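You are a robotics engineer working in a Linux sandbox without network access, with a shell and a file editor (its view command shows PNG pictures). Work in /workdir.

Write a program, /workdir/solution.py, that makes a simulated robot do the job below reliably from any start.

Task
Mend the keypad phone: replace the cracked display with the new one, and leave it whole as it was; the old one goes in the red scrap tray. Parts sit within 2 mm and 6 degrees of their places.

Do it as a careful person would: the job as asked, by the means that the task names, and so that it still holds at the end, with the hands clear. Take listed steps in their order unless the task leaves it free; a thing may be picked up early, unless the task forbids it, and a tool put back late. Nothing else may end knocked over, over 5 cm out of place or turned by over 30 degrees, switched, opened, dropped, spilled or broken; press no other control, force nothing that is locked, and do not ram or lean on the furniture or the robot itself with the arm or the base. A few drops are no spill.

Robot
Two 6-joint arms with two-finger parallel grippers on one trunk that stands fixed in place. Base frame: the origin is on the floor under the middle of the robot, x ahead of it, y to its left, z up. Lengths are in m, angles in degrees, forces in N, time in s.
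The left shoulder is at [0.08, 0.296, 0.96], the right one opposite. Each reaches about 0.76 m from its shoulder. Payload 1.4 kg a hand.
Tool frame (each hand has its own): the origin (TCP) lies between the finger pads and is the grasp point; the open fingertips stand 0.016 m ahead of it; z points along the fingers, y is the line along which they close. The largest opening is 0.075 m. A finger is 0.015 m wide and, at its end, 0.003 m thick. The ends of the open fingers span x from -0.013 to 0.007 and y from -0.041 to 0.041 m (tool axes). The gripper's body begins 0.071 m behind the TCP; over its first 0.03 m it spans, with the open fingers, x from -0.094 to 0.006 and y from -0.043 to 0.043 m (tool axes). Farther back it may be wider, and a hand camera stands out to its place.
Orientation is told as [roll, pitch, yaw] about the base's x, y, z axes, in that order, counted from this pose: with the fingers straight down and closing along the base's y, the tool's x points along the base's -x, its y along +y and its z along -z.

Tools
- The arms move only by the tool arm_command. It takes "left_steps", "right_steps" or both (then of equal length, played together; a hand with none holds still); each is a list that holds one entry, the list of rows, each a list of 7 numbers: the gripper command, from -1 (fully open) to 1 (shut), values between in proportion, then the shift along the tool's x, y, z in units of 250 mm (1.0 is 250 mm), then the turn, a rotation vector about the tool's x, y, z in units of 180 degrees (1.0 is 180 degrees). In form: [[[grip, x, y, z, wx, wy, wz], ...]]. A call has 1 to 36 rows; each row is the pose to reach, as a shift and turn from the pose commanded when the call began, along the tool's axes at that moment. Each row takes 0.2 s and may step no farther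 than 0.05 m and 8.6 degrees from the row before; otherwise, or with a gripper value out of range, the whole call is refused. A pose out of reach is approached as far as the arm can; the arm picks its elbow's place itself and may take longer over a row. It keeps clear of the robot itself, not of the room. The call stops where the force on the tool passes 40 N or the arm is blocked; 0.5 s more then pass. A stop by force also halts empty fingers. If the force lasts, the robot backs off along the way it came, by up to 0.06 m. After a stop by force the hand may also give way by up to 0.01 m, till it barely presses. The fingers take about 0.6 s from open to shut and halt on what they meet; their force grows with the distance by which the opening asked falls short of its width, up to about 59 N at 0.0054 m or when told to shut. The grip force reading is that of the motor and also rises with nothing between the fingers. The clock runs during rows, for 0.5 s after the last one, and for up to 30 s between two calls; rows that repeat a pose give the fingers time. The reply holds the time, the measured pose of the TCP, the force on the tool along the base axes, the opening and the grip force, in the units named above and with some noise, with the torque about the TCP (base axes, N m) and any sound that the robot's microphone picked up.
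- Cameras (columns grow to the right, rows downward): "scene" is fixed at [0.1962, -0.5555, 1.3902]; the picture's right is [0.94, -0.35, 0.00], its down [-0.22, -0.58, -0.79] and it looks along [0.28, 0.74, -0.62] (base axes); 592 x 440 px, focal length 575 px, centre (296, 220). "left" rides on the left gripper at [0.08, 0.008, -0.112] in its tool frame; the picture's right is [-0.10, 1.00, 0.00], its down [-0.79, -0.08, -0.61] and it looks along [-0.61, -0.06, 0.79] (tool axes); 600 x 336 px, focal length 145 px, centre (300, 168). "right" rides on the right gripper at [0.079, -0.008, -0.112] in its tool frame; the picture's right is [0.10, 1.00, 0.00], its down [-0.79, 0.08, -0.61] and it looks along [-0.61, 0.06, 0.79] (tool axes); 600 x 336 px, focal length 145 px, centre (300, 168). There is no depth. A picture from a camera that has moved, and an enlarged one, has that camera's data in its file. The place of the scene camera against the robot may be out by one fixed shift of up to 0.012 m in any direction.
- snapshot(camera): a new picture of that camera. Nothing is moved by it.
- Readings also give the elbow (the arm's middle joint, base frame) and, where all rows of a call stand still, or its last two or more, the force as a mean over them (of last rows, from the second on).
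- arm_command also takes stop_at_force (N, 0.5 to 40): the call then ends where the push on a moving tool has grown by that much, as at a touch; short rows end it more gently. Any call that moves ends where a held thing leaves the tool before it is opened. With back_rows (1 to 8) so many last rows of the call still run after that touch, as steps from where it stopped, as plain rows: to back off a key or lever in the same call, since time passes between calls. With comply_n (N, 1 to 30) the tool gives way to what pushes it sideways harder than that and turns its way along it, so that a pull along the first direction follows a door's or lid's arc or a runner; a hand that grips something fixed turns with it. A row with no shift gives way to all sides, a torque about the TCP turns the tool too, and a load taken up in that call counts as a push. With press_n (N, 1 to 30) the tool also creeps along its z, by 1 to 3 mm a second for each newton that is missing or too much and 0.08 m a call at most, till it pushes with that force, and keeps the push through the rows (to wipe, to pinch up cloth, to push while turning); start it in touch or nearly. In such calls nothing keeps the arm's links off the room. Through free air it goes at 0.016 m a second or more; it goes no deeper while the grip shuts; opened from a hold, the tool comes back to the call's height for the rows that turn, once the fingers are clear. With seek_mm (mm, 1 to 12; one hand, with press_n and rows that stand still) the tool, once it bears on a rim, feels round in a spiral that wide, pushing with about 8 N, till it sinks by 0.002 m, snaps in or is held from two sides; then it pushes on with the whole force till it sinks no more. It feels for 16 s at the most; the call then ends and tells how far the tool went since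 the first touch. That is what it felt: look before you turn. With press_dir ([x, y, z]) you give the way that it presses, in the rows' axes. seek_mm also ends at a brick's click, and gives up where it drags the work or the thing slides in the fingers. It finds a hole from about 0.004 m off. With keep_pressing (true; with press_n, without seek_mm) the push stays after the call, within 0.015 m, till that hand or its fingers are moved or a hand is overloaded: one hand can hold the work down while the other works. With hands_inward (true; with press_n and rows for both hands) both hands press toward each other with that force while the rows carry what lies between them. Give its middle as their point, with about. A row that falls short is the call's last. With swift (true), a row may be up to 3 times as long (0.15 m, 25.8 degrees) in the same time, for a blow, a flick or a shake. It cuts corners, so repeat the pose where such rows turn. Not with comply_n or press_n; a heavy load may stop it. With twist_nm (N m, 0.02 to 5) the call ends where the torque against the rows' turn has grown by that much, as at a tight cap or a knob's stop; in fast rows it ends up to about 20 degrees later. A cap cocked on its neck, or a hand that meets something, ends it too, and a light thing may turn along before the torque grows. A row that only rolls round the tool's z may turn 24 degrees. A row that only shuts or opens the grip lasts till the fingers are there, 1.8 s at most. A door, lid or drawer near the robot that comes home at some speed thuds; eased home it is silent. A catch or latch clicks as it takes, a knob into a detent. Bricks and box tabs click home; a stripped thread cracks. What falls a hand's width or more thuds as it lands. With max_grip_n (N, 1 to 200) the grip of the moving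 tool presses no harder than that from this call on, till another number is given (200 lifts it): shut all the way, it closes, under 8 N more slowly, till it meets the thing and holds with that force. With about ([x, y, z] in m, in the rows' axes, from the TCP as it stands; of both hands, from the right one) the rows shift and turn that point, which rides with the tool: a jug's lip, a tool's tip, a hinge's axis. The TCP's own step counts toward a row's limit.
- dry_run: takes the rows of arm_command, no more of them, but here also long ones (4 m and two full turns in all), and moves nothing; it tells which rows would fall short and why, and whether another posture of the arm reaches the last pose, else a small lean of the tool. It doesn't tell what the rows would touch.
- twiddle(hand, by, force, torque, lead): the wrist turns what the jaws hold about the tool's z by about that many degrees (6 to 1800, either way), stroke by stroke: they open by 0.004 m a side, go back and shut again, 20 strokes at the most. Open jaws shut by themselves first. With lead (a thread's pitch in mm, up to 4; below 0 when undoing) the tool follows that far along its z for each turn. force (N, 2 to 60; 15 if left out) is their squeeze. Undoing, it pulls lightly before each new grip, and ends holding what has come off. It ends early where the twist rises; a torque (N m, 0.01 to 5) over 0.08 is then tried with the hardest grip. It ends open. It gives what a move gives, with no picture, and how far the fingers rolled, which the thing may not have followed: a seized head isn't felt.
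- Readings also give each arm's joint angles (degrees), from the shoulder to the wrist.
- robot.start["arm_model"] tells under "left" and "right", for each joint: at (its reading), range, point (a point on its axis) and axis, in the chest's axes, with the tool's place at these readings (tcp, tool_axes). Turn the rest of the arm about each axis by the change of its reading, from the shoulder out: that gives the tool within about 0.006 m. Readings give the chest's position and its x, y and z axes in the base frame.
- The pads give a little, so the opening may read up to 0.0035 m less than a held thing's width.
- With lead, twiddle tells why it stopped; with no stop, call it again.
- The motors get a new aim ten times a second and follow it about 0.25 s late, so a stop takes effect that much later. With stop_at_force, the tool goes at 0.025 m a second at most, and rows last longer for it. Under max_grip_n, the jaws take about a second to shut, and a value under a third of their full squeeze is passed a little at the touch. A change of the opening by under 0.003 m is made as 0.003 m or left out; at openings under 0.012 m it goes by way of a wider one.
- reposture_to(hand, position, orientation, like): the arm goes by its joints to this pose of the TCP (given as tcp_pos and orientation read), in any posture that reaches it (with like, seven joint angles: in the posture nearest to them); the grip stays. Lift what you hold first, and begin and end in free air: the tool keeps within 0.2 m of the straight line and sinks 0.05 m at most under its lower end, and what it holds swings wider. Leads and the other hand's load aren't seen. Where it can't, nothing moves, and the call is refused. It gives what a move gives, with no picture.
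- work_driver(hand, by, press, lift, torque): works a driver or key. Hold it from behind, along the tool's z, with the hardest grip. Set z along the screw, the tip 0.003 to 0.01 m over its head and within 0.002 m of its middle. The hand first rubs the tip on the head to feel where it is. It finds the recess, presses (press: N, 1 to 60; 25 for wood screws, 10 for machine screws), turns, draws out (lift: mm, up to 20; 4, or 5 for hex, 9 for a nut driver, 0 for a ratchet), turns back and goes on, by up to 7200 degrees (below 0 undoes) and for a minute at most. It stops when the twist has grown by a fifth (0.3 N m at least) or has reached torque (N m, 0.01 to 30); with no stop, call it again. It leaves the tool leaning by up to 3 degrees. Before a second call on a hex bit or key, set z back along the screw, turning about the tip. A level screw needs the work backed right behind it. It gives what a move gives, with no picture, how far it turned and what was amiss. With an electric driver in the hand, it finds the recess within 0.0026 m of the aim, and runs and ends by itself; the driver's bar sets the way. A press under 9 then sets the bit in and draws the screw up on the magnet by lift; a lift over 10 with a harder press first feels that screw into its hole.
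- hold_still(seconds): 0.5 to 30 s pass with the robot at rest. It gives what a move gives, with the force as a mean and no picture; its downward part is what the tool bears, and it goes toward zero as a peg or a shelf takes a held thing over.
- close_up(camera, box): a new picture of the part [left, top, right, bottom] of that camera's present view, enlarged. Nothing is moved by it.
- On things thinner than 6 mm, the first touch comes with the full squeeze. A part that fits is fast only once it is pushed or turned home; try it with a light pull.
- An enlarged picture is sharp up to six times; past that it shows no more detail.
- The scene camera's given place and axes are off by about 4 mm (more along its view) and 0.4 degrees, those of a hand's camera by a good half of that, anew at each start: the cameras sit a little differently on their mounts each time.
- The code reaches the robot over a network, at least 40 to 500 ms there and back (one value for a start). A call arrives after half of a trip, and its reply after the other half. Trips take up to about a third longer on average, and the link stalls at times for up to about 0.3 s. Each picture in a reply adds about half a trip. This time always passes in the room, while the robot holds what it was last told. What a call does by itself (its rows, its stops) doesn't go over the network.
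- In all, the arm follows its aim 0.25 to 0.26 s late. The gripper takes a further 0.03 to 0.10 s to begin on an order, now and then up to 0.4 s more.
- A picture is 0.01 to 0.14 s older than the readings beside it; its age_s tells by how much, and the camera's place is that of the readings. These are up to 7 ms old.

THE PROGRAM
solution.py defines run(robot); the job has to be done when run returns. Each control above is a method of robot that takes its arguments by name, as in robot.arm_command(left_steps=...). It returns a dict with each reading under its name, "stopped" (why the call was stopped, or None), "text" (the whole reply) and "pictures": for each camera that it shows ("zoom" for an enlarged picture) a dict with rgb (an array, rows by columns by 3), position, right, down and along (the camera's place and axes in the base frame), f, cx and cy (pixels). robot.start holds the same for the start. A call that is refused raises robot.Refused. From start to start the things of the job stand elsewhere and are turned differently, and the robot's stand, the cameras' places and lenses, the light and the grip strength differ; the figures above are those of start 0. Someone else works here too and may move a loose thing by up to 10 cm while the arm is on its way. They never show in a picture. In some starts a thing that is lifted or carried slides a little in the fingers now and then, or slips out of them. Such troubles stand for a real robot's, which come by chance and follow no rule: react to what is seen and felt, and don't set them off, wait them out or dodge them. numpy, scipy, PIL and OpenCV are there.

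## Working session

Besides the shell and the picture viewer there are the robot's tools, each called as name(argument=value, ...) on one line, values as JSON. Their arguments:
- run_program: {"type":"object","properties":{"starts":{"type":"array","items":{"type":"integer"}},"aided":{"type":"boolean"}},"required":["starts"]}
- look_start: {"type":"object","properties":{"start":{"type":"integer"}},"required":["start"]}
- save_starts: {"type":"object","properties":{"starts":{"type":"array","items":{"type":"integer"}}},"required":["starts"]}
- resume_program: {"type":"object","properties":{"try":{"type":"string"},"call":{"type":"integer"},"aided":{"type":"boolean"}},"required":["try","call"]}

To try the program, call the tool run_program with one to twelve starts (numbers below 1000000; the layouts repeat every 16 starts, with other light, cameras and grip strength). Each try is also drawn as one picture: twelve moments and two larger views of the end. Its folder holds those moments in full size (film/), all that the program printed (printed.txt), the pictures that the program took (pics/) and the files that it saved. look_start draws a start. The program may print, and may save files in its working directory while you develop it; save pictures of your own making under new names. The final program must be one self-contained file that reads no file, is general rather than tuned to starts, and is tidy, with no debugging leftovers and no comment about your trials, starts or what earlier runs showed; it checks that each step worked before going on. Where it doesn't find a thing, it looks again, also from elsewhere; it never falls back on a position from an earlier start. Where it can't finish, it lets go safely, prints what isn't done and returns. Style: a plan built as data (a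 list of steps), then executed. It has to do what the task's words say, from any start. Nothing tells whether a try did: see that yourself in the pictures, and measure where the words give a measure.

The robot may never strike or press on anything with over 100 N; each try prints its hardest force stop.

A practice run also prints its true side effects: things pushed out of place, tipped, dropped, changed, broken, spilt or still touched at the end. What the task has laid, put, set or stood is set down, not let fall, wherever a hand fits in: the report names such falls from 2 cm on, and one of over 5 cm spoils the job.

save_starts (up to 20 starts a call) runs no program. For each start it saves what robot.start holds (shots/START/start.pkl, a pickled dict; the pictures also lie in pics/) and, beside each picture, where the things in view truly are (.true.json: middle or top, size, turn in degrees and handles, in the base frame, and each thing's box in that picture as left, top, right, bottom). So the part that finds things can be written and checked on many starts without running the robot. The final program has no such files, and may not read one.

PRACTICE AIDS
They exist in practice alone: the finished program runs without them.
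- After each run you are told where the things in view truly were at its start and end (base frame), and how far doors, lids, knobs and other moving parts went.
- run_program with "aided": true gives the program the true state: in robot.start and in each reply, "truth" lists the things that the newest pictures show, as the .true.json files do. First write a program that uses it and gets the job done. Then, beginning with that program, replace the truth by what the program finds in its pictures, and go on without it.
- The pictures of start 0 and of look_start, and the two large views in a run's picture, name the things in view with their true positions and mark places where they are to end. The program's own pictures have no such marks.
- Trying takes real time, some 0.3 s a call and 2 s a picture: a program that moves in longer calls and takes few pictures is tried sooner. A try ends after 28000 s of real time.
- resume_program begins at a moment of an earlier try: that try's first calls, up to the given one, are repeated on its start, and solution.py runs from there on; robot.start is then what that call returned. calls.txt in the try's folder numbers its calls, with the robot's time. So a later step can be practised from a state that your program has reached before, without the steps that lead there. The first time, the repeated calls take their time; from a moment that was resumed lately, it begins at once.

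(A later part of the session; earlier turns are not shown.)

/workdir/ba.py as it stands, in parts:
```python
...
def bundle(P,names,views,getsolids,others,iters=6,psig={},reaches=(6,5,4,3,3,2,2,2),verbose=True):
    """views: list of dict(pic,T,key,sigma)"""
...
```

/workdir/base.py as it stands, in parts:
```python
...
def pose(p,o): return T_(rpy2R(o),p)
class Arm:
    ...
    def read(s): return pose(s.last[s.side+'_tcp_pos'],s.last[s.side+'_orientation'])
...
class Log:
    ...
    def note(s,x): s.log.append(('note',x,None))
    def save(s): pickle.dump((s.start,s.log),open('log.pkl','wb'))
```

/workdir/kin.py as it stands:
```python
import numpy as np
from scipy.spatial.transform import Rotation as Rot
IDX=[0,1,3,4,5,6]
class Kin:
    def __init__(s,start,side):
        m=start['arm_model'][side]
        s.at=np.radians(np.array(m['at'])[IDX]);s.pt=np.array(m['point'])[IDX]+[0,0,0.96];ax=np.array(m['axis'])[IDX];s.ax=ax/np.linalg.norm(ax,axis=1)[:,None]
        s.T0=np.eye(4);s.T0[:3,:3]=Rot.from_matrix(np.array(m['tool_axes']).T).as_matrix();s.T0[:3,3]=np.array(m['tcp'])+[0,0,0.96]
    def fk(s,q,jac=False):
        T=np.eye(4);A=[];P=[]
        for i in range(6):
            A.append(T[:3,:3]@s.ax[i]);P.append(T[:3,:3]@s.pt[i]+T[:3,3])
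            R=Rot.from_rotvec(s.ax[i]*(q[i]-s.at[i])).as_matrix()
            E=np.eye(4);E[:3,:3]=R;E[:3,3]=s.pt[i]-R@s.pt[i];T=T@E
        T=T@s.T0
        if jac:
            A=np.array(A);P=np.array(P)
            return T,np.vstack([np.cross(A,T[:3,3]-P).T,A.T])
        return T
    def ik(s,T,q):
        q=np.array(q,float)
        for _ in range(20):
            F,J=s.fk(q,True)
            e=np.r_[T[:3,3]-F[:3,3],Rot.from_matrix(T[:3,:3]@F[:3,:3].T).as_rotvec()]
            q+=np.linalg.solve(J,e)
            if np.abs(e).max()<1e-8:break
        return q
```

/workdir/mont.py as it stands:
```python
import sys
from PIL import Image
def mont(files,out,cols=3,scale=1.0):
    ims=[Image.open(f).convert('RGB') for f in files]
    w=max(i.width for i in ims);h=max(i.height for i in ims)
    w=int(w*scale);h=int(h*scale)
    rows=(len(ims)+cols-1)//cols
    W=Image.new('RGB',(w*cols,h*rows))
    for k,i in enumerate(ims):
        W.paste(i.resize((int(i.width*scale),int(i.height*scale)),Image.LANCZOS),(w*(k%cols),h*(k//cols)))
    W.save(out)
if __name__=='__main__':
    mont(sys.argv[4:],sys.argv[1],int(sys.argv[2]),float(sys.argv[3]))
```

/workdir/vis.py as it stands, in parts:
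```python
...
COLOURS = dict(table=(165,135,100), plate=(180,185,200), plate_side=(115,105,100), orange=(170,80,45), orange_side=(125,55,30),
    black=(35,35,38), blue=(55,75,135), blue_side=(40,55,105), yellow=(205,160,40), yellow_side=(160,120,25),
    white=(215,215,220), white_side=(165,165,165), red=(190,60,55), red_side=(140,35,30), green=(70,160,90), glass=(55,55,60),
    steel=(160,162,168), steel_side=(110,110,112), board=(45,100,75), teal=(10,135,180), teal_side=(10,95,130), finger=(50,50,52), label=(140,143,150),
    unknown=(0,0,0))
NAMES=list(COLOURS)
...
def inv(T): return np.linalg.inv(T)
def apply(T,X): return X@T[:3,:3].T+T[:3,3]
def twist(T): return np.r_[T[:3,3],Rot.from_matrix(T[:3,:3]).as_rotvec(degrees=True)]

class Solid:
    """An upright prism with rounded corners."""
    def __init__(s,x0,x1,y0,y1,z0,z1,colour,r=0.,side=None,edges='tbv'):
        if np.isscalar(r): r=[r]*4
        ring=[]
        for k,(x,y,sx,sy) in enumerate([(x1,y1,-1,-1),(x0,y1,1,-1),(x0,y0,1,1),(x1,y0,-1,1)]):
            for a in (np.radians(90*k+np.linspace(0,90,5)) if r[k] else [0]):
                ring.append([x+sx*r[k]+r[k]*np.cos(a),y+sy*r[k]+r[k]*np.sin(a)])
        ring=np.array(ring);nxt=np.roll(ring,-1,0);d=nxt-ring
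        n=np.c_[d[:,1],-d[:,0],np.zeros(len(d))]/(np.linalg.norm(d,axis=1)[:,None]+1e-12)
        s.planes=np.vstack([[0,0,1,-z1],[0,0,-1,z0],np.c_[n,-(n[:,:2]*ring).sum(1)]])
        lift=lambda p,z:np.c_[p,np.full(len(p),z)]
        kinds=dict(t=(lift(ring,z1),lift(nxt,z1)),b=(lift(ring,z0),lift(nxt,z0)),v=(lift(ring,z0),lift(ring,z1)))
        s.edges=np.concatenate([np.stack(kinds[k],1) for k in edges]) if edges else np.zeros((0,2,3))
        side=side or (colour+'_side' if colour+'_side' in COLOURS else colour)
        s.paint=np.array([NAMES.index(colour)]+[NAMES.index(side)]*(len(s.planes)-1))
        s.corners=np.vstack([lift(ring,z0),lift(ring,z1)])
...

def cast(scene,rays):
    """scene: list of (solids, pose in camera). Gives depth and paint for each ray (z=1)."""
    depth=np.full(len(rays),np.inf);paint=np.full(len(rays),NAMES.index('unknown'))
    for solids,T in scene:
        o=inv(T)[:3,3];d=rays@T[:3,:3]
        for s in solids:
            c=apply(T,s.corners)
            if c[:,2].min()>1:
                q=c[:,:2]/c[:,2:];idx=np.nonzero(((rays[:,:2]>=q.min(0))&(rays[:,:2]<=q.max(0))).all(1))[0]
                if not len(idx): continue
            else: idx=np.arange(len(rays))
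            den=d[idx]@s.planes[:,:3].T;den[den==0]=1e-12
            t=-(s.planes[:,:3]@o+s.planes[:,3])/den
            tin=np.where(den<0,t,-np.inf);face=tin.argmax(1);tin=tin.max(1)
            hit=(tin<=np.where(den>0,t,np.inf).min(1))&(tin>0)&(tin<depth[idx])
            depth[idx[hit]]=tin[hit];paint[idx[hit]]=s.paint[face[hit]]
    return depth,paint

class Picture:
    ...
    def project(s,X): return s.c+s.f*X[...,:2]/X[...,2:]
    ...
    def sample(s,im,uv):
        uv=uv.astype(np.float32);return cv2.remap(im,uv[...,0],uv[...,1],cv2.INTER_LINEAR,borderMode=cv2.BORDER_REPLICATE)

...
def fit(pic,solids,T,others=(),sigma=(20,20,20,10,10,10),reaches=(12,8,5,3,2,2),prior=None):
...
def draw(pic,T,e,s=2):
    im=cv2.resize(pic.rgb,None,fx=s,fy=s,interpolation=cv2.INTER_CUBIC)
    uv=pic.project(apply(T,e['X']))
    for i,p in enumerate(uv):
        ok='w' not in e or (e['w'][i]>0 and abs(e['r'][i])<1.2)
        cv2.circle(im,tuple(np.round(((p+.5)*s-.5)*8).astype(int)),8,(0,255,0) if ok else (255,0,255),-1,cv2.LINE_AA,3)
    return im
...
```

View /workdir/m.png

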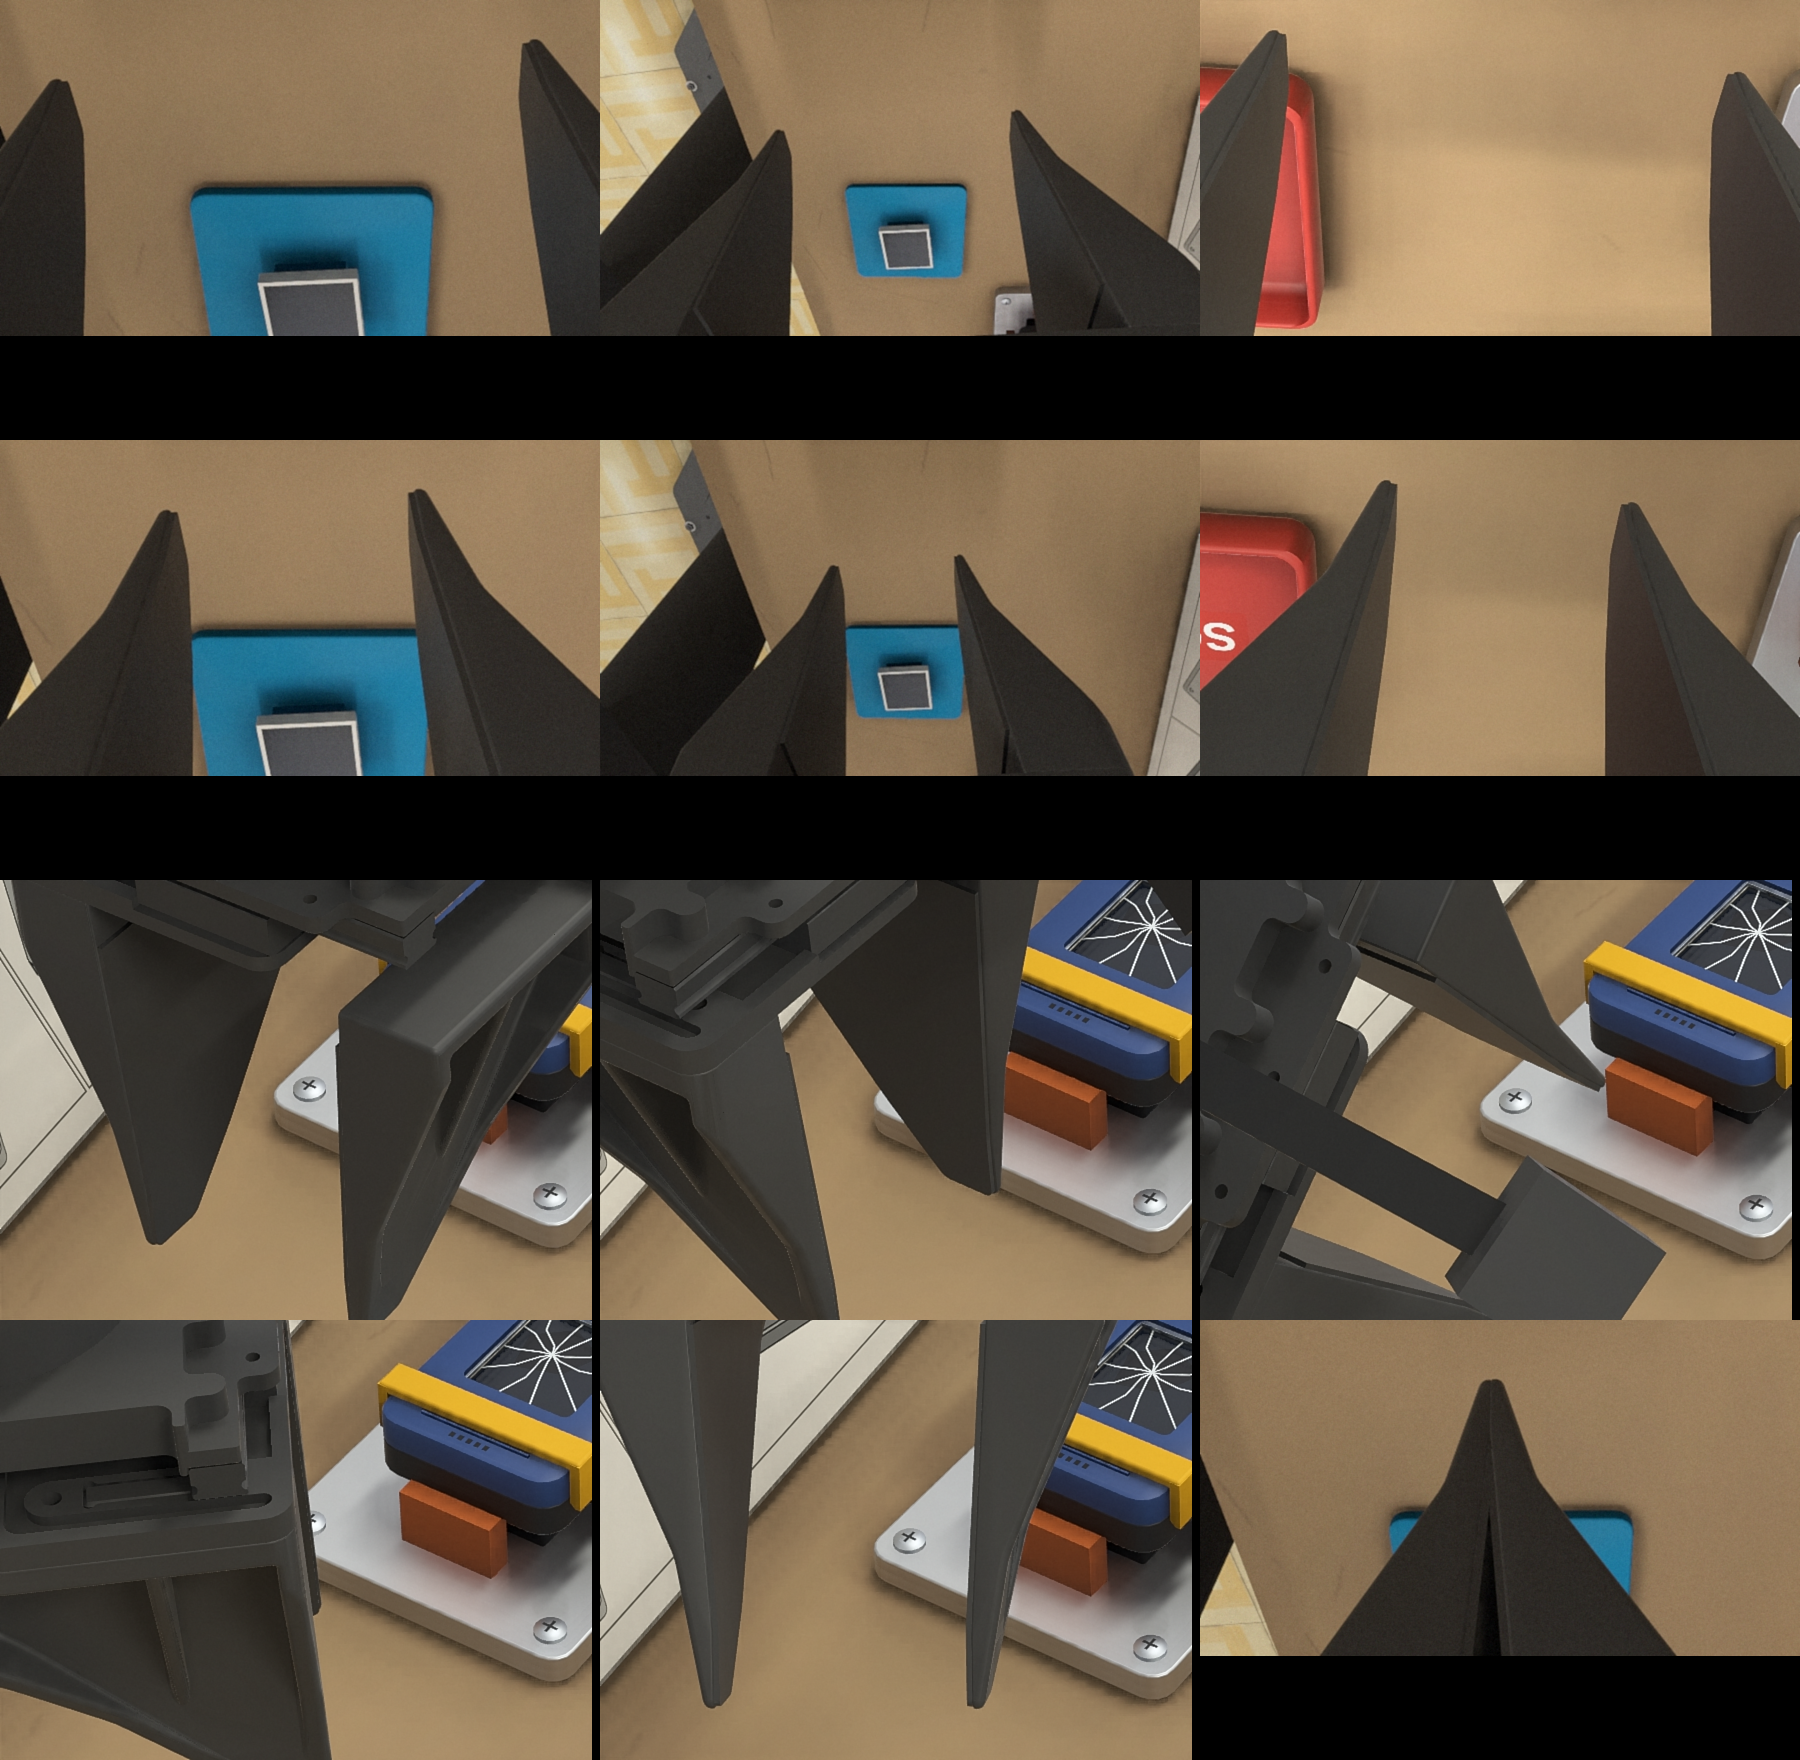

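```bash
cd /workdir; cat > t3.py <<'EOF'
from vis import *
import pickle
from base import pose
np.set_printoptions(suppress=True,linewidth=200,precision=2)
st,log=pickle.load(open('runs/006_start11/log.pkl','rb'))
last=st;out=[]
for n,kw,r in log:
    if n=='arm_command': last=r
    if n=='close_up' and kw['camera']!='scene':
        s=kw['camera'];pic=Picture(r['pictures']['zoom']);T=pose(np.array(last[s+'_tcp_pos'])*1000,last[s+'_orientation'])
        out.append((s,last[s+'_grip_width']*1000,pic,inv(T)@pic.pose));print(s,out[-1][1],pic.f,pic.c,twist(out[-1][3]))
pickle.dump(out,open('fing.pkl','wb'))
import glob
for s in range(16):
    d=pickle.load(open(f'shots/{s}/start.pkl','rb'))
    print(s,*[twist(inv(pose(np.array(d[a+'_tcp_pos'])*1000,d[a+'_orientation']))@Picture(d['pictures'][a]).pose) for a in('left','right')])
# silhouettes back-projected on the pad plane
from PIL import Image
ims=[]
for idx in (0,2,6):
  s,w,pic,C=out[idx]
  for sg in(-1,1):
    xs=np.arange(-40,15,1/8);zs=np.arange(-40,25,1/8)
    X,Z=np.meshgrid(xs,zs);P=np.stack([X,0*X+sg*w/2,Z],-1)
    im=pic.sample(pic.rgb,pic.project(apply(inv(C),P)))
    im=(255*(im/255.)**.55).astype(np.uint8)
    for x in range(-40,15,5): cv2.line(im,((x+40)*8,0),((x+40)*8,1000),(0,255,0) if x==0 else (0,150,0),1)
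    for z in range(-40,25,5): cv2.line(im,(0,(z+40)*8),(1000,(z+40)*8),(0,255,0) if z==0 else (0,150,0),1)
    ims.append(im)
Image.fromarray(np.vstack([np.hstack(ims[0::2]),np.hstack(ims[1::2])])).save('m.png')
EOF
python3 t3.py
```

```text
left 74.89999999999999 868.1 [299.5 167.5] [  79.98    6.86 -111.45  -28.39  -31.33   91.71]
left 74.89999999999999 434.1 [299.5 173.5] [  79.98    6.86 -111.35  -28.39  -31.33   91.71]
right 74.89999999999999 868.1 [299.5 167.5] [  79.23   -7.85 -112.13  -30.53  -27.64   81.03]
left 56.099999999999994 868.1 [299.5 167.5] [  80.08    6.86 -111.35  -28.41  -31.39   91.64]
left 56.099999999999994 434.1 [299.5 173.5] [  80.08    6.86 -111.35  -28.41  -31.39   91.64]
right 56.099999999999994 868.1 [299.5 167.5] [  79.32   -7.64 -112.04  -30.59  -27.67   81.06]
left 38.0 868.1 [299.5 167.5] [  79.87    6.68 -111.24  -28.4   -31.4    91.71]
left 38.0 434.1 [299.5 173.5] [  79.87    6.68 -111.24  -28.4   -31.4    91.71]
right 38.0 868.1 [299.5 167.5] [  79.41   -7.54 -112.1   -30.57  -27.71   81.07]
left 19.099999999999998 868.1 [299.5 167.5] [  79.89    7.02 -111.35  -28.44  -31.32   91.73]
left 19.099999999999998 434.1 [299.5 173.5] [  79.89    7.02 -111.35  -28.44  -31.32   91.73]
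right 19.099999999999998 868.1 [299.5 167.5] [  79.19   -7.87 -111.7   -30.62  -27.68   80.97]
left 0.0 868.1 [299.5 167.5] [  79.88    6.75 -111.15  -28.42  -31.42   91.64]
left 0.0 434.1 [299.5 173.5] [  79.88    6.75 -111.15  -28.42  -31.42   91.64]
right 0.0 868.1 [299.5 167.5] [  79.     -7.87 -111.74  -30.59  -27.59   81.02]
0 [  79.03    8.31 -111.18  -28.53  -31.42   91.74] [  79.63   -8.28 -111.65  -30.58  -27.79   81.14]
1 [  78.31    6.97 -111.18  -28.32  -31.38   91.69] [  79.96   -7.73 -111.83  -30.46  -27.7    81.03]
2 [  80.74    7.01 -110.94  -28.42  -31.47   91.76] [  79.1    -7.47 -112.03  -30.55  -27.71   81.04]
3 [  80.35    7.96 -111.4   -28.51  -31.36   91.78] [  79.17   -7.73 -112.17  -30.57  -27.64   81.04]
4 [  79.34    6.58 -111.16  -28.5   -31.35   91.7 ] [  79.53   -7.12 -111.99  -30.57  -27.76   80.96]
5 [  78.5     7.35 -111.41  -28.39  -31.31   91.76] [  79.6    -7.87 -111.75  -30.55  -27.62   81.08]
6 [  78.92    8.53 -111.59  -28.33  -31.37   91.8 ] [  79.71   -8.01 -112.04  -30.52  -27.64   81.08]
7 [  78.71    8.55 -111.17  -28.52  -31.36   91.71] [  79.54   -8.27 -111.84  -30.6   -27.65   81.01]
8 [  79.35    6.67 -110.73  -28.45  -31.46   91.76] [  79.58   -7.08 -111.82  -30.6   -27.89   81.07]
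9 [  80.53    7.71 -111.3   -28.47  -31.46   91.59] [  79.03   -7.91 -112.09  -30.58  -27.71   81.02]
10 [  78.36    7.23 -111.11  -28.42  -31.34   91.73] [  79.86   -7.81 -112.07  -30.58  -27.63   81.06]
11 [  80.4     7.9  -111.26  -28.51  -31.3    91.68] [  79.26   -7.88 -111.82  -30.6   -27.63   81.07]
12 [  79.      7.23 -111.38  -28.39  -31.37   91.84] [  79.88   -7.11 -111.76  -30.62  -27.73   81.11]
13 [  80.62    7.15 -110.99  -28.51  -31.46   91.73] [  79.52   -7.33 -111.64  -30.59  -27.79   81.02]
14 [  80.05    8.62 -111.05  -28.53  -31.38   91.71] [  79.44   -8.27 -112.02  -30.64  -27.76   81.01]
15 [  80.72    7.43 -110.8   -28.46  -31.45   91.82] [  78.92   -7.23 -111.95  -30.56  -27.69   81.14]
```

View /workdir/m.png

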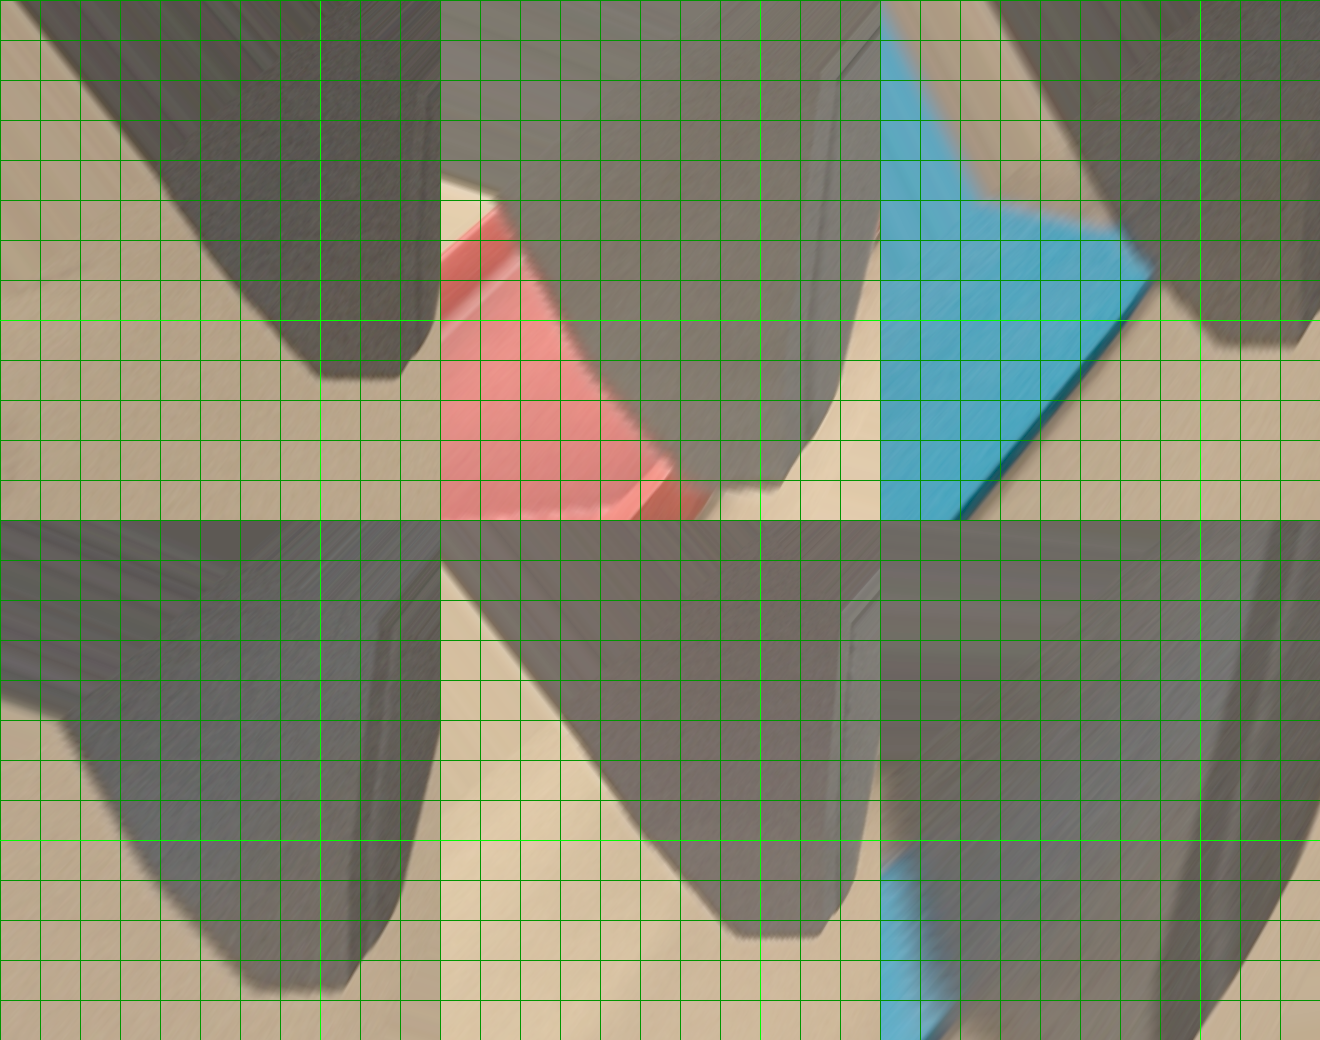

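```bash
cd /workdir; python3 - <<'EOF'
s=open('vis.py').read()
a=s.index('class Solid:');b=s.index('def cast(')
s=s[:a]+'''def ring(x0,x1,y0,y1,z,r):
    pts=[]
    for k,(x,y,sx,sy) in enumerate([(x1,y1,-1,-1),(x0,y1,1,-1),(x0,y0,1,1),(x1,y0,-1,1)]):
        for a in (np.radians(90*k+np.linspace(0,90,5)) if r[k] else [0]):
            pts.append([x+sx*r[k]+r[k]*np.cos(a),y+sy*r[k]+r[k]*np.sin(a),z])
    return np.array(pts)
class Solid:
    """An upright prism with rounded corners."""
    def __init__(s,x0,x1,y0,y1,z0,z1,colour,r=0.,side=None,edges='tbv',top=None):
        if np.isscalar(r): r=[r]*4
        x0,x1=sorted([x0,x1]);y0,y1=sorted([y0,y1])
        lo=ring(x0,x1,y0,y1,z0,r);hi=ring(*((*sorted(top[:2]),*sorted(top[2:])) if top else (x0,x1,y0,y1)),z1,r)
        n=np.cross(np.roll(lo,-1,0)-lo,hi-lo);n/=np.linalg.norm(n,axis=1)[:,None]+1e-12
        s.planes=np.vstack([[0,0,1,-z1],[0,0,-1,z0],np.c_[n,-(n*lo).sum(1)]])
        kinds=dict(t=(hi,np.roll(hi,-1,0)),b=(lo,np.roll(lo,-1,0)),v=(lo,hi))
        s.edges=np.concatenate([np.stack(kinds[k],1) for k in edges]) if edges else np.zeros((0,2,3))
        side=side or (colour+'_side' if colour+'_side' in COLOURS else colour)
        s.paint=np.array([NAMES.index(colour)]+[NAMES.index(side)]*(len(s.planes)-1))
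        s.corners=np.vstack([lo,hi])

'''+s[b:]
open('vis.py','w').write(s)
EOF
cat >> mod.py <<'EOF'
F0=dict(f0=7,b0=-3.5,t0=3,z0=16,z1=1.5,f1=8,b1=-16,t1=5.5,z2=-6,f2=8.5,b2=-21.5,t2=7,f3=11,b3=-48,t3=25,i3=0,dw=0)
def fingers(p,w):
    L=[(p['z0'],p['f0'],p['b0'],0,p['t0']),(p['z1'],p['f1'],p['b1'],0,p['t1']),(p['z2'],p['f2'],p['b2'],0,p['t2']),(-45,p['f3'],p['b3'],p['i3'],p['t3'])]
    S=[];h=w/2+p['dw']
    for s in(-1,1):
        for a,b in zip(L[:-1],L[1:]):
            S.append(Solid(b[2],b[1],s*(h+b[3]),s*(h+b[4]),b[0],a[0],'finger',top=(a[2],a[1],s*(h+a[3]),s*(h+a[4])),edges='tv'))
    return S
BACK=[([Solid(-5000,5000,-5000,5000,1000,1001,'table',edges='')],np.eye(4))]
EOF
cat > t4.py <<'EOF'
from mod import *
from ba import *
from PIL import Image
import pickle
np.set_printoptions(suppress=True,linewidth=200,precision=2)
out=pickle.load(open('fing.pkl','rb'))
views=[]
for s,w,pic,C in out:
    T,q,H,e=fit(pic,fingers(F0,w),inv(C),BACK,sigma=(3,3,3,.1,.1,.1),reaches=(24,16,12,8,5))
    views.append(dict(pic=pic,T=T,key=w,prior=inv(C),sigma=(3,3,3,.1,.1,.1),s=s))
P=bundle(F0,list(F0),views,lambda P,k:fingers(P,k),lambda P,v:BACK,iters=9,psig=dict(z0=.01,f0=.01,dw=.5,b3=10,t3=10,f3=3,i3=.5,z1=5,z2=5),reaches=(16,12,8,6,4,3,3,2,2))
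for v in views: print(v['s'],v['key'],v['pic'].f,round(v['q'],2),twist(inv(v['T'])),twist(inv(v['prior'])@v['T']))
for i,k in enumerate((0,1,8,12)): Image.fromarray(draw(views[k]['pic'],views[k]['T'],views[k]['e'])).save(f'/tmp/o{i}.png')
EOF
python3 t4.py; python3 mont.py m.png 2 .7 /tmp/o[0-3].png
```

```text
16 [0.38 2.43]
12 [0.53 1.68]
8 [0.69 0.82]
6 [0.76 0.53]
4 [0.76 0.4 ]
3 [0.76 0.33]
3 [0.76 0.32]
2 [0.76 0.25]
2 [0.75 0.24]
f0=7.00(0.01), b0=-4.03(0.34), t0=2.75(0.08), z0=16.00(0.01), z1=1.73(1.04), f1=7.02(0.28), b1=-16.99(0.77), t1=5.26(0.25), z2=-11.78(0.49), f2=7.20(0.29), b2=-24.65(0.40), t2=7.55(0.14), f3=7.23(0.51), b3=-44.52(3.07), t3=21.39(0.44), i3=0.32(0.47), dw=0.17(0.09)
left 74.89999999999999 868.1 0.93 [  79.86    8.58 -107.94  -28.39  -31.34   91.7 ] [ 0.14 -1.72 -3.51 -0.01  0.01  0.01]
left 74.89999999999999 434.1 0.73 [  79.98    8.58 -107.8   -28.39  -31.34   91.71] [ 0.02 -1.72 -3.54 -0.    0.01  0.  ]
right 74.89999999999999 868.1 0.91 [  80.71   -9.05 -112.26  -30.51  -27.65   80.98] [-1.48  1.21  0.13 -0.03  0.    0.04]
left 56.099999999999994 868.1 0.92 [  80.29    8.6  -108.34  -28.44  -31.39   91.67] [-0.19 -1.76 -3.    0.02  0.01 -0.03]
left 56.099999999999994 434.1 0.8 [  80.31    8.54 -108.07  -28.43  -31.38   91.67] [-0.23 -1.7  -3.28  0.03  0.   -0.03]
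right 56.099999999999994 868.1 0.89 [  81.14   -9.1  -112.94  -30.56  -27.68   81.  ] [-1.85  1.49  0.88 -0.05 -0.01  0.05]
left 38.0 868.1 0.81 [  80.27    8.63 -108.31  -28.43  -31.39   91.7 ] [-0.37 -2.   -2.91  0.02  0.01  0.02]
left 38.0 434.1 0.71 [  80.18    8.66 -108.    -28.4   -31.38   91.71] [-0.32 -2.   -3.25  0.01 -0.01  0.01]
right 38.0 868.1 0.91 [  81.11   -9.03 -112.92  -30.54  -27.7    81.04] [-1.74  1.5   0.78 -0.02 -0.02  0.03]
left 19.099999999999998 868.1 0.84 [  80.74    8.63 -109.02  -28.44  -31.37   91.71] [-0.79 -1.54 -2.28 -0.04  0.03  0.01]
left 19.099999999999998 434.1 0.75 [  80.93    8.61 -109.31  -28.44  -31.32   91.72] [-1.03 -1.59 -2.04 -0.01  0.    0.01]
right 19.099999999999998 868.1 0.97 [  81.51   -9.29 -113.46  -30.61  -27.65   80.98] [-2.37  1.41  1.72  0.01 -0.03 -0.  ]
left 0.0 868.1 0.15 [  78.34    5.9  -111.81  -28.43  -31.42   91.64] [ 1.54  0.84  0.66  0.   -0.   -0.  ]
left 0.0 434.1 0.47 [  83.13    8.86 -109.52  -28.42  -31.42   91.64] [-3.26 -2.11 -1.63 -0.   -0.    0.  ]
right 0.0 868.1 0.51 [  80.16   -7.96 -111.46  -30.59  -27.59   81.02] [-1.17  0.09 -0.28  0.   -0.    0.  ]
```

View /workdir/m.png

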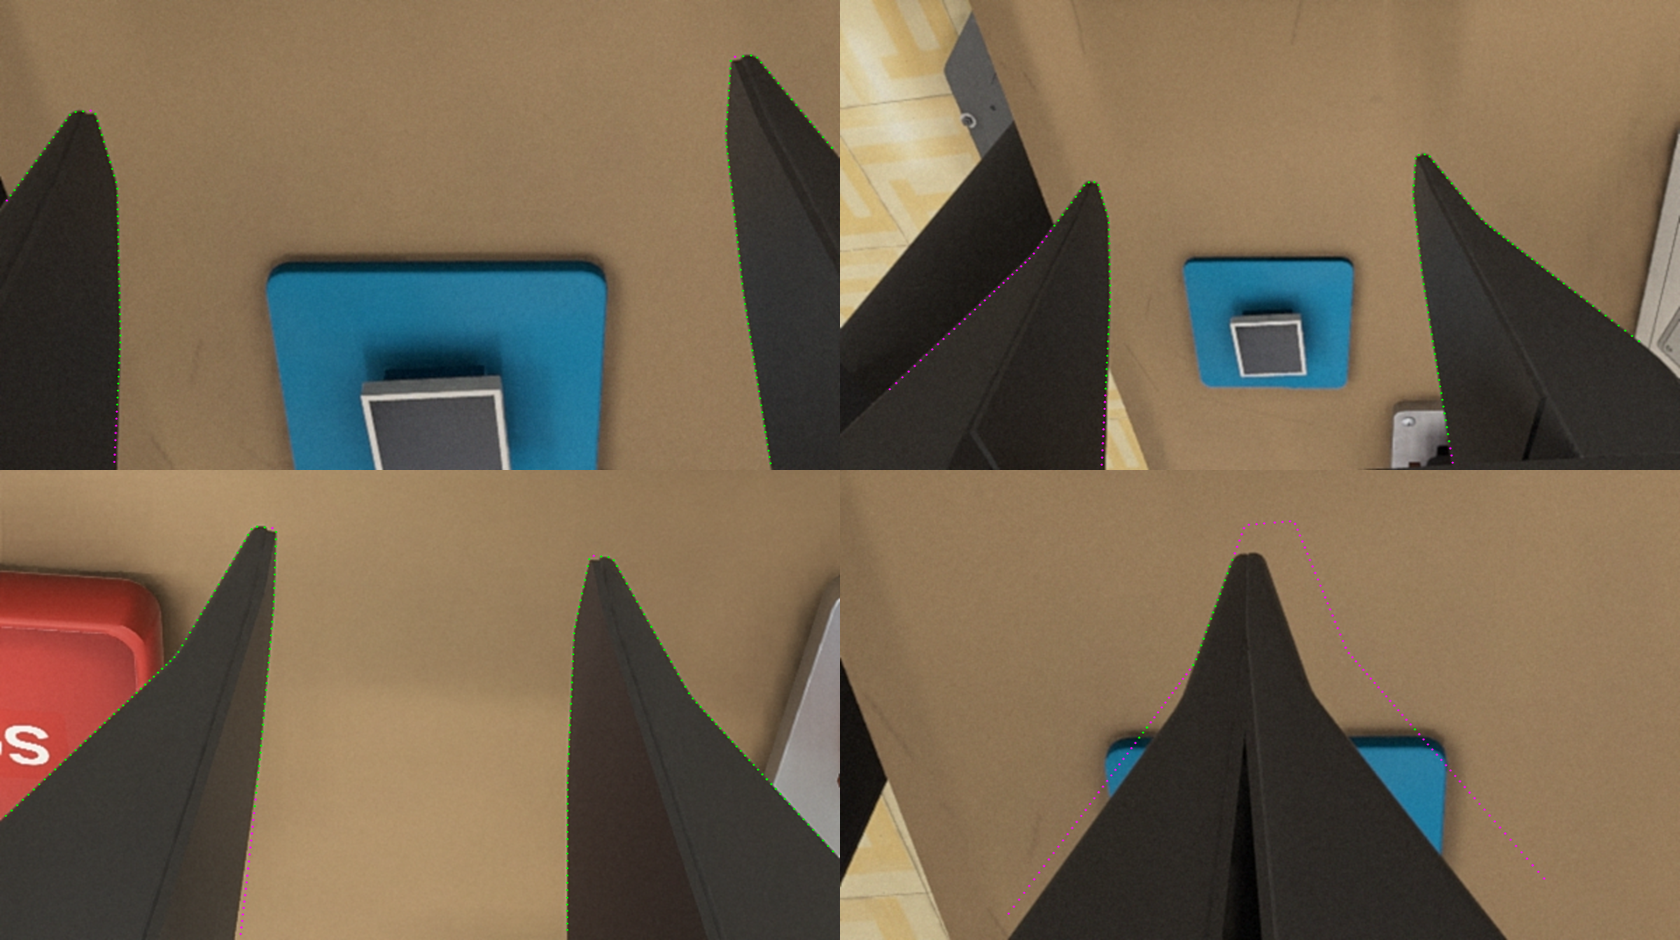

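```bash
cd /workdir; sed -i 's/for s,w,pic,C in out:/for s,w,pic,C in out[:12]:/; s/dw=.5,/dw=.001,/; s/(0,1,8,12)/(0,1,8,11)/; s/^views=\[\]/views=[];F0["dw"]=.05/' t4.py; python3 t4.py | tail -13
cat base.py kin.py > solution.py; cat >> solution.py <<'EOF'
def run(robot):
    robot=Log(robot)
    L=Arm(robot,'left');K=Kin(robot.start,'left')
    Rr=Arm(robot,'right');Rr.go(pose([0.25,-0.35,0.96],[0,0,0]))
    r=L.go(pose([0.42,0.08,0.85],[0,0,-90]),hold=2)
    q0=K.ik(L.cmd,np.radians(np.array(r['left_joint angles'])[IDX]))
    def go(d,tag,**kw):
        T=K.fk(q0+np.radians(d));r=L.go(T,**kw);robot.note((tag,T.copy(),L.read(),r['clock'],r['left_joint angles'],r['left_force']))
    amp=np.array([1,2,1.5,-1.5,1,1.])
    for j in range(6):
        for k in list(range(1,7))+list(range(5,-7,-1))+list(range(-5,1)):
            d=np.zeros(6);d[j]=amp[j]*k/5;go(d,f'j{j} {k}')
    rng=np.random.default_rng(0)
    for i in range(100):
        d=rng.uniform(-1.3,1.3,6)*amp;go(d,'rnd',hold=0)
        if i%4==0: go(d,'hold',hold=3)
    robot.save()
EOF
```

```text
f0=7.00(0.01), b0=-3.96(0.33), t0=2.75(0.08), z0=16.00(0.01), z1=1.79(1.04), f1=6.99(0.29), b1=-16.86(0.77), t1=5.26(0.26), z2=-11.54(0.46), f2=7.13(0.29), b2=-24.44(0.37), t2=7.55(0.15), f3=7.22(0.53), b3=-44.55(3.04), t3=21.44(0.45), i3=0.31(0.47), dw=0.05(0.00)
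left 74.89999999999999 868.1 0.93 [  79.64    8.55 -107.57  -28.4   -31.34   91.7 ] [ 0.35 -1.7  -3.87 -0.01  0.01  0.01]
left 74.89999999999999 434.1 0.72 [  79.77    8.55 -107.42  -28.39  -31.34   91.71] [ 0.23 -1.69 -3.92 -0.    0.01 -0.  ]
right 74.89999999999999 868.1 0.9 [  80.49   -9.02 -111.89  -30.51  -27.65   80.98] [-1.26  1.18 -0.24 -0.03  0.    0.04]
left 56.099999999999994 868.1 0.91 [  80.      8.58 -107.84  -28.43  -31.39   91.67] [ 0.1  -1.72 -3.5   0.02  0.01 -0.02]
left 56.099999999999994 434.1 0.8 [  80.04    8.52 -107.6   -28.43  -31.38   91.67] [ 0.04 -1.67 -3.75  0.03  0.   -0.02]
right 56.099999999999994 868.1 0.89 [  80.86   -9.08 -112.42  -30.56  -27.68   81.01] [-1.56  1.46  0.37 -0.04 -0.01  0.05]
left 38.0 868.1 0.81 [  79.85    8.59 -107.59  -28.43  -31.39   91.69] [ 0.05 -1.96 -3.63  0.02  0.01  0.02]
left 38.0 434.1 0.71 [  79.77    8.62 -107.29  -28.4   -31.38   91.7 ] [ 0.08 -1.96 -3.96  0.01 -0.01  0.01]
right 38.0 868.1 0.91 [  80.68   -8.99 -112.16  -30.54  -27.69   81.04] [-1.32  1.45  0.03 -0.02 -0.02  0.03]
left 19.099999999999998 868.1 0.84 [  80.08    8.54 -107.96  -28.44  -31.36   91.71] [-0.13 -1.47 -3.35 -0.03  0.03  0.01]
left 19.099999999999998 434.1 0.74 [  80.43    8.56 -108.53  -28.44  -31.32   91.73] [-0.53 -1.55 -2.82 -0.    0.    0.01]
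right 19.099999999999998 868.1 0.95 [  80.84   -9.19 -112.36  -30.59  -27.66   80.98] [-1.71  1.34  0.61 -0.01 -0.03 -0.01]
```

run_program(starts=[3])

```text
start 3: the program ran to its end; ended at 264 s after 271 calls; force stops 0; side effects: none; picture: runs/007_start3/film.png
truly, at the start (base frame, m): new display middle [0.274, 0.233, 0.755], turned -69.0 degrees; keypad middle [0.4, 0.01, 0.775], turned -90.0 degrees; keypad phone body middle [0.4, 0.035, 0.766], turned -90.0 degrees; steel retainer middle [0.4, 0.055, 0.772], turned -90.0 degrees; blue front cover middle [0.4, 0.035, 0.774], turned -90.0 degrees; yellow guard middle [0.4, 0.088, 0.773], turned -90.0 degrees; yellow guard middle [0.4, -0.018, 0.773], turned -90.0 degrees; cracked display middle [0.4, 0.059, 0.771], turned -90.0 degrees; red scrap tray inside top [0.42, -0.265, 0.744], turned -90.0 degrees; display rest board middle [0.274, 0.233, 0.746], turned -73.0 degrees; phone repair leaflet middle [0.557, 0.075, 0.873], turned -89.0 degrees; red scrap tray middle [0.42, -0.265, 0.751], turned -90.0 degrees
truly, at the end (base frame, m): new display middle [0.274, 0.233, 0.755], turned -69.0 degrees; keypad middle [0.4, 0.01, 0.775], turned -90.0 degrees; keypad phone body middle [0.4, 0.035, 0.766], turned -90.0 degrees; steel retainer middle [0.4, 0.055, 0.772], turned -90.0 degrees; blue front cover middle [0.4, 0.035, 0.774], turned -90.0 degrees; yellow guard middle [0.4, 0.088, 0.773], turned -90.0 degrees; yellow guard middle [0.4, -0.018, 0.773], turned -90.0 degrees; cracked display middle [0.4, 0.059, 0.771], turned -90.0 degrees; red scrap tray inside top [0.42, -0.265, 0.744], turned -90.0 degrees; phone repair leaflet middle [0.557, 0.075, 0.873],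 turned -89.0 degrees; display rest board middle [0.274, 0.233, 0.746], turned -73.0 degrees; red scrap tray middle [0.42, -0.265, 0.751], turned -90.0 degrees; aluminium plunger middle [0.296, -0.591, 0.781], turned -90.0 degrees; aluminium plunger middle [0.352, -0.591, 0.781], turned -90.0 degrees; green cartridge middle [0.408, -0.591, 0.789], turned -90.0 degrees; aluminium plunger middle [0.296, -0.643, 0.781], turned -90.0 degrees
```

```bash
cd /workdir; cat > an2.py <<'EOF'
import pickle,sys,numpy as np,cv2
from kin import *
np.set_printoptions(suppress=True,linewidth=200,precision=2)
st,log=pickle.load(open(sys.argv[1]+'/log.pkl','rb'))
K=Kin(st,'left')
def est(M,j):
    q0=np.radians(np.array(j)[IDX]);q=K.ik(M,q0);F,J=K.fk(q,True)
    W=np.diag([1/1e-4**2]*3+[1/np.radians(.04)**2]*3);H=J.T@W@J;B=np.eye(6)/np.radians(.04)**2
    return np.linalg.solve(H+B,H@q+B@q0),q-q0
rows=[]
for n,kw,r in log:
    if n=='note':
        tag,C,M,t,j,f=kw
        qm,d=est(M,j);qc=K.ik(C,qm);rows.append((tag,np.degrees(qc),np.degrees(qm),np.degrees(d)))
print(np.mean([r[3] for r in rows],0),np.std([r[3] for r in rows],0))
QC=np.array([r[1] for r in rows]);QM=np.array([r[2] for r in rows]);tags=[r[0] for r in rows]
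im=np.full((1500,1800,3),255,np.uint8)
for j in range(6):
    m=QC[0,j]-(QC[0,j]-QC[23,j]);y0=125+250*j;sc=50 if j in(1,2,3) else 90
    cv2.line(im,(0,y0),(1800,y0),(200,200,200))
    for a in(-1,1): cv2.line(im,(0,y0+a*sc),(1800,y0+a*sc),(230,230,230))
    for A,c in((QC,(255,0,0)),(QM,(0,0,255))):
        pts=np.c_[np.arange(len(A))*6.6+10,y0-(A[:,j]-m)*sc].astype(np.int32)
        cv2.polylines(im,[pts],False,c,1,cv2.LINE_AA)
        for p in pts: cv2.circle(im,tuple(map(int,p)),2,c,-1)
cv2.imwrite('m.png',im)
im=np.full((1000,1500,3),255,np.uint8)
for j in range(6):
    o=np.array([250+500*(j%3),250+500*(j//3)]);sc=70
    for a in range(-3,4): cv2.line(im,tuple(o+[a*sc,-230]),tuple(o+[a*sc,230]),(220,220,220) if a else (0,0,0));cv2.line(im,tuple(o+[-230,a*sc]),tuple(o+[230,a*sc]),(220,220,220) if a else (0,0,0))
    for i in range(1,len(QC)):
        x=QC[i,j]-QM[i-1,j];y=QM[i,j]-QM[i-1,j];dc=QC[i,j]-QC[i-1,j]
        c=(0,160,0) if abs(dc)<.01 else ((0,0,255) if dc>0 else (255,0,0))
        cv2.circle(im,tuple(map(int,o+[x*sc,-y*sc])),2,c,-1)
cv2.imwrite('m2.png',im)
EOF
python3 an2.py runs/007_start3
```

```text
[ 0.    0.01 -0.01 -0.    0.   -0.  ] [0.03 0.05 0.07 0.06 0.04 0.04]
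```

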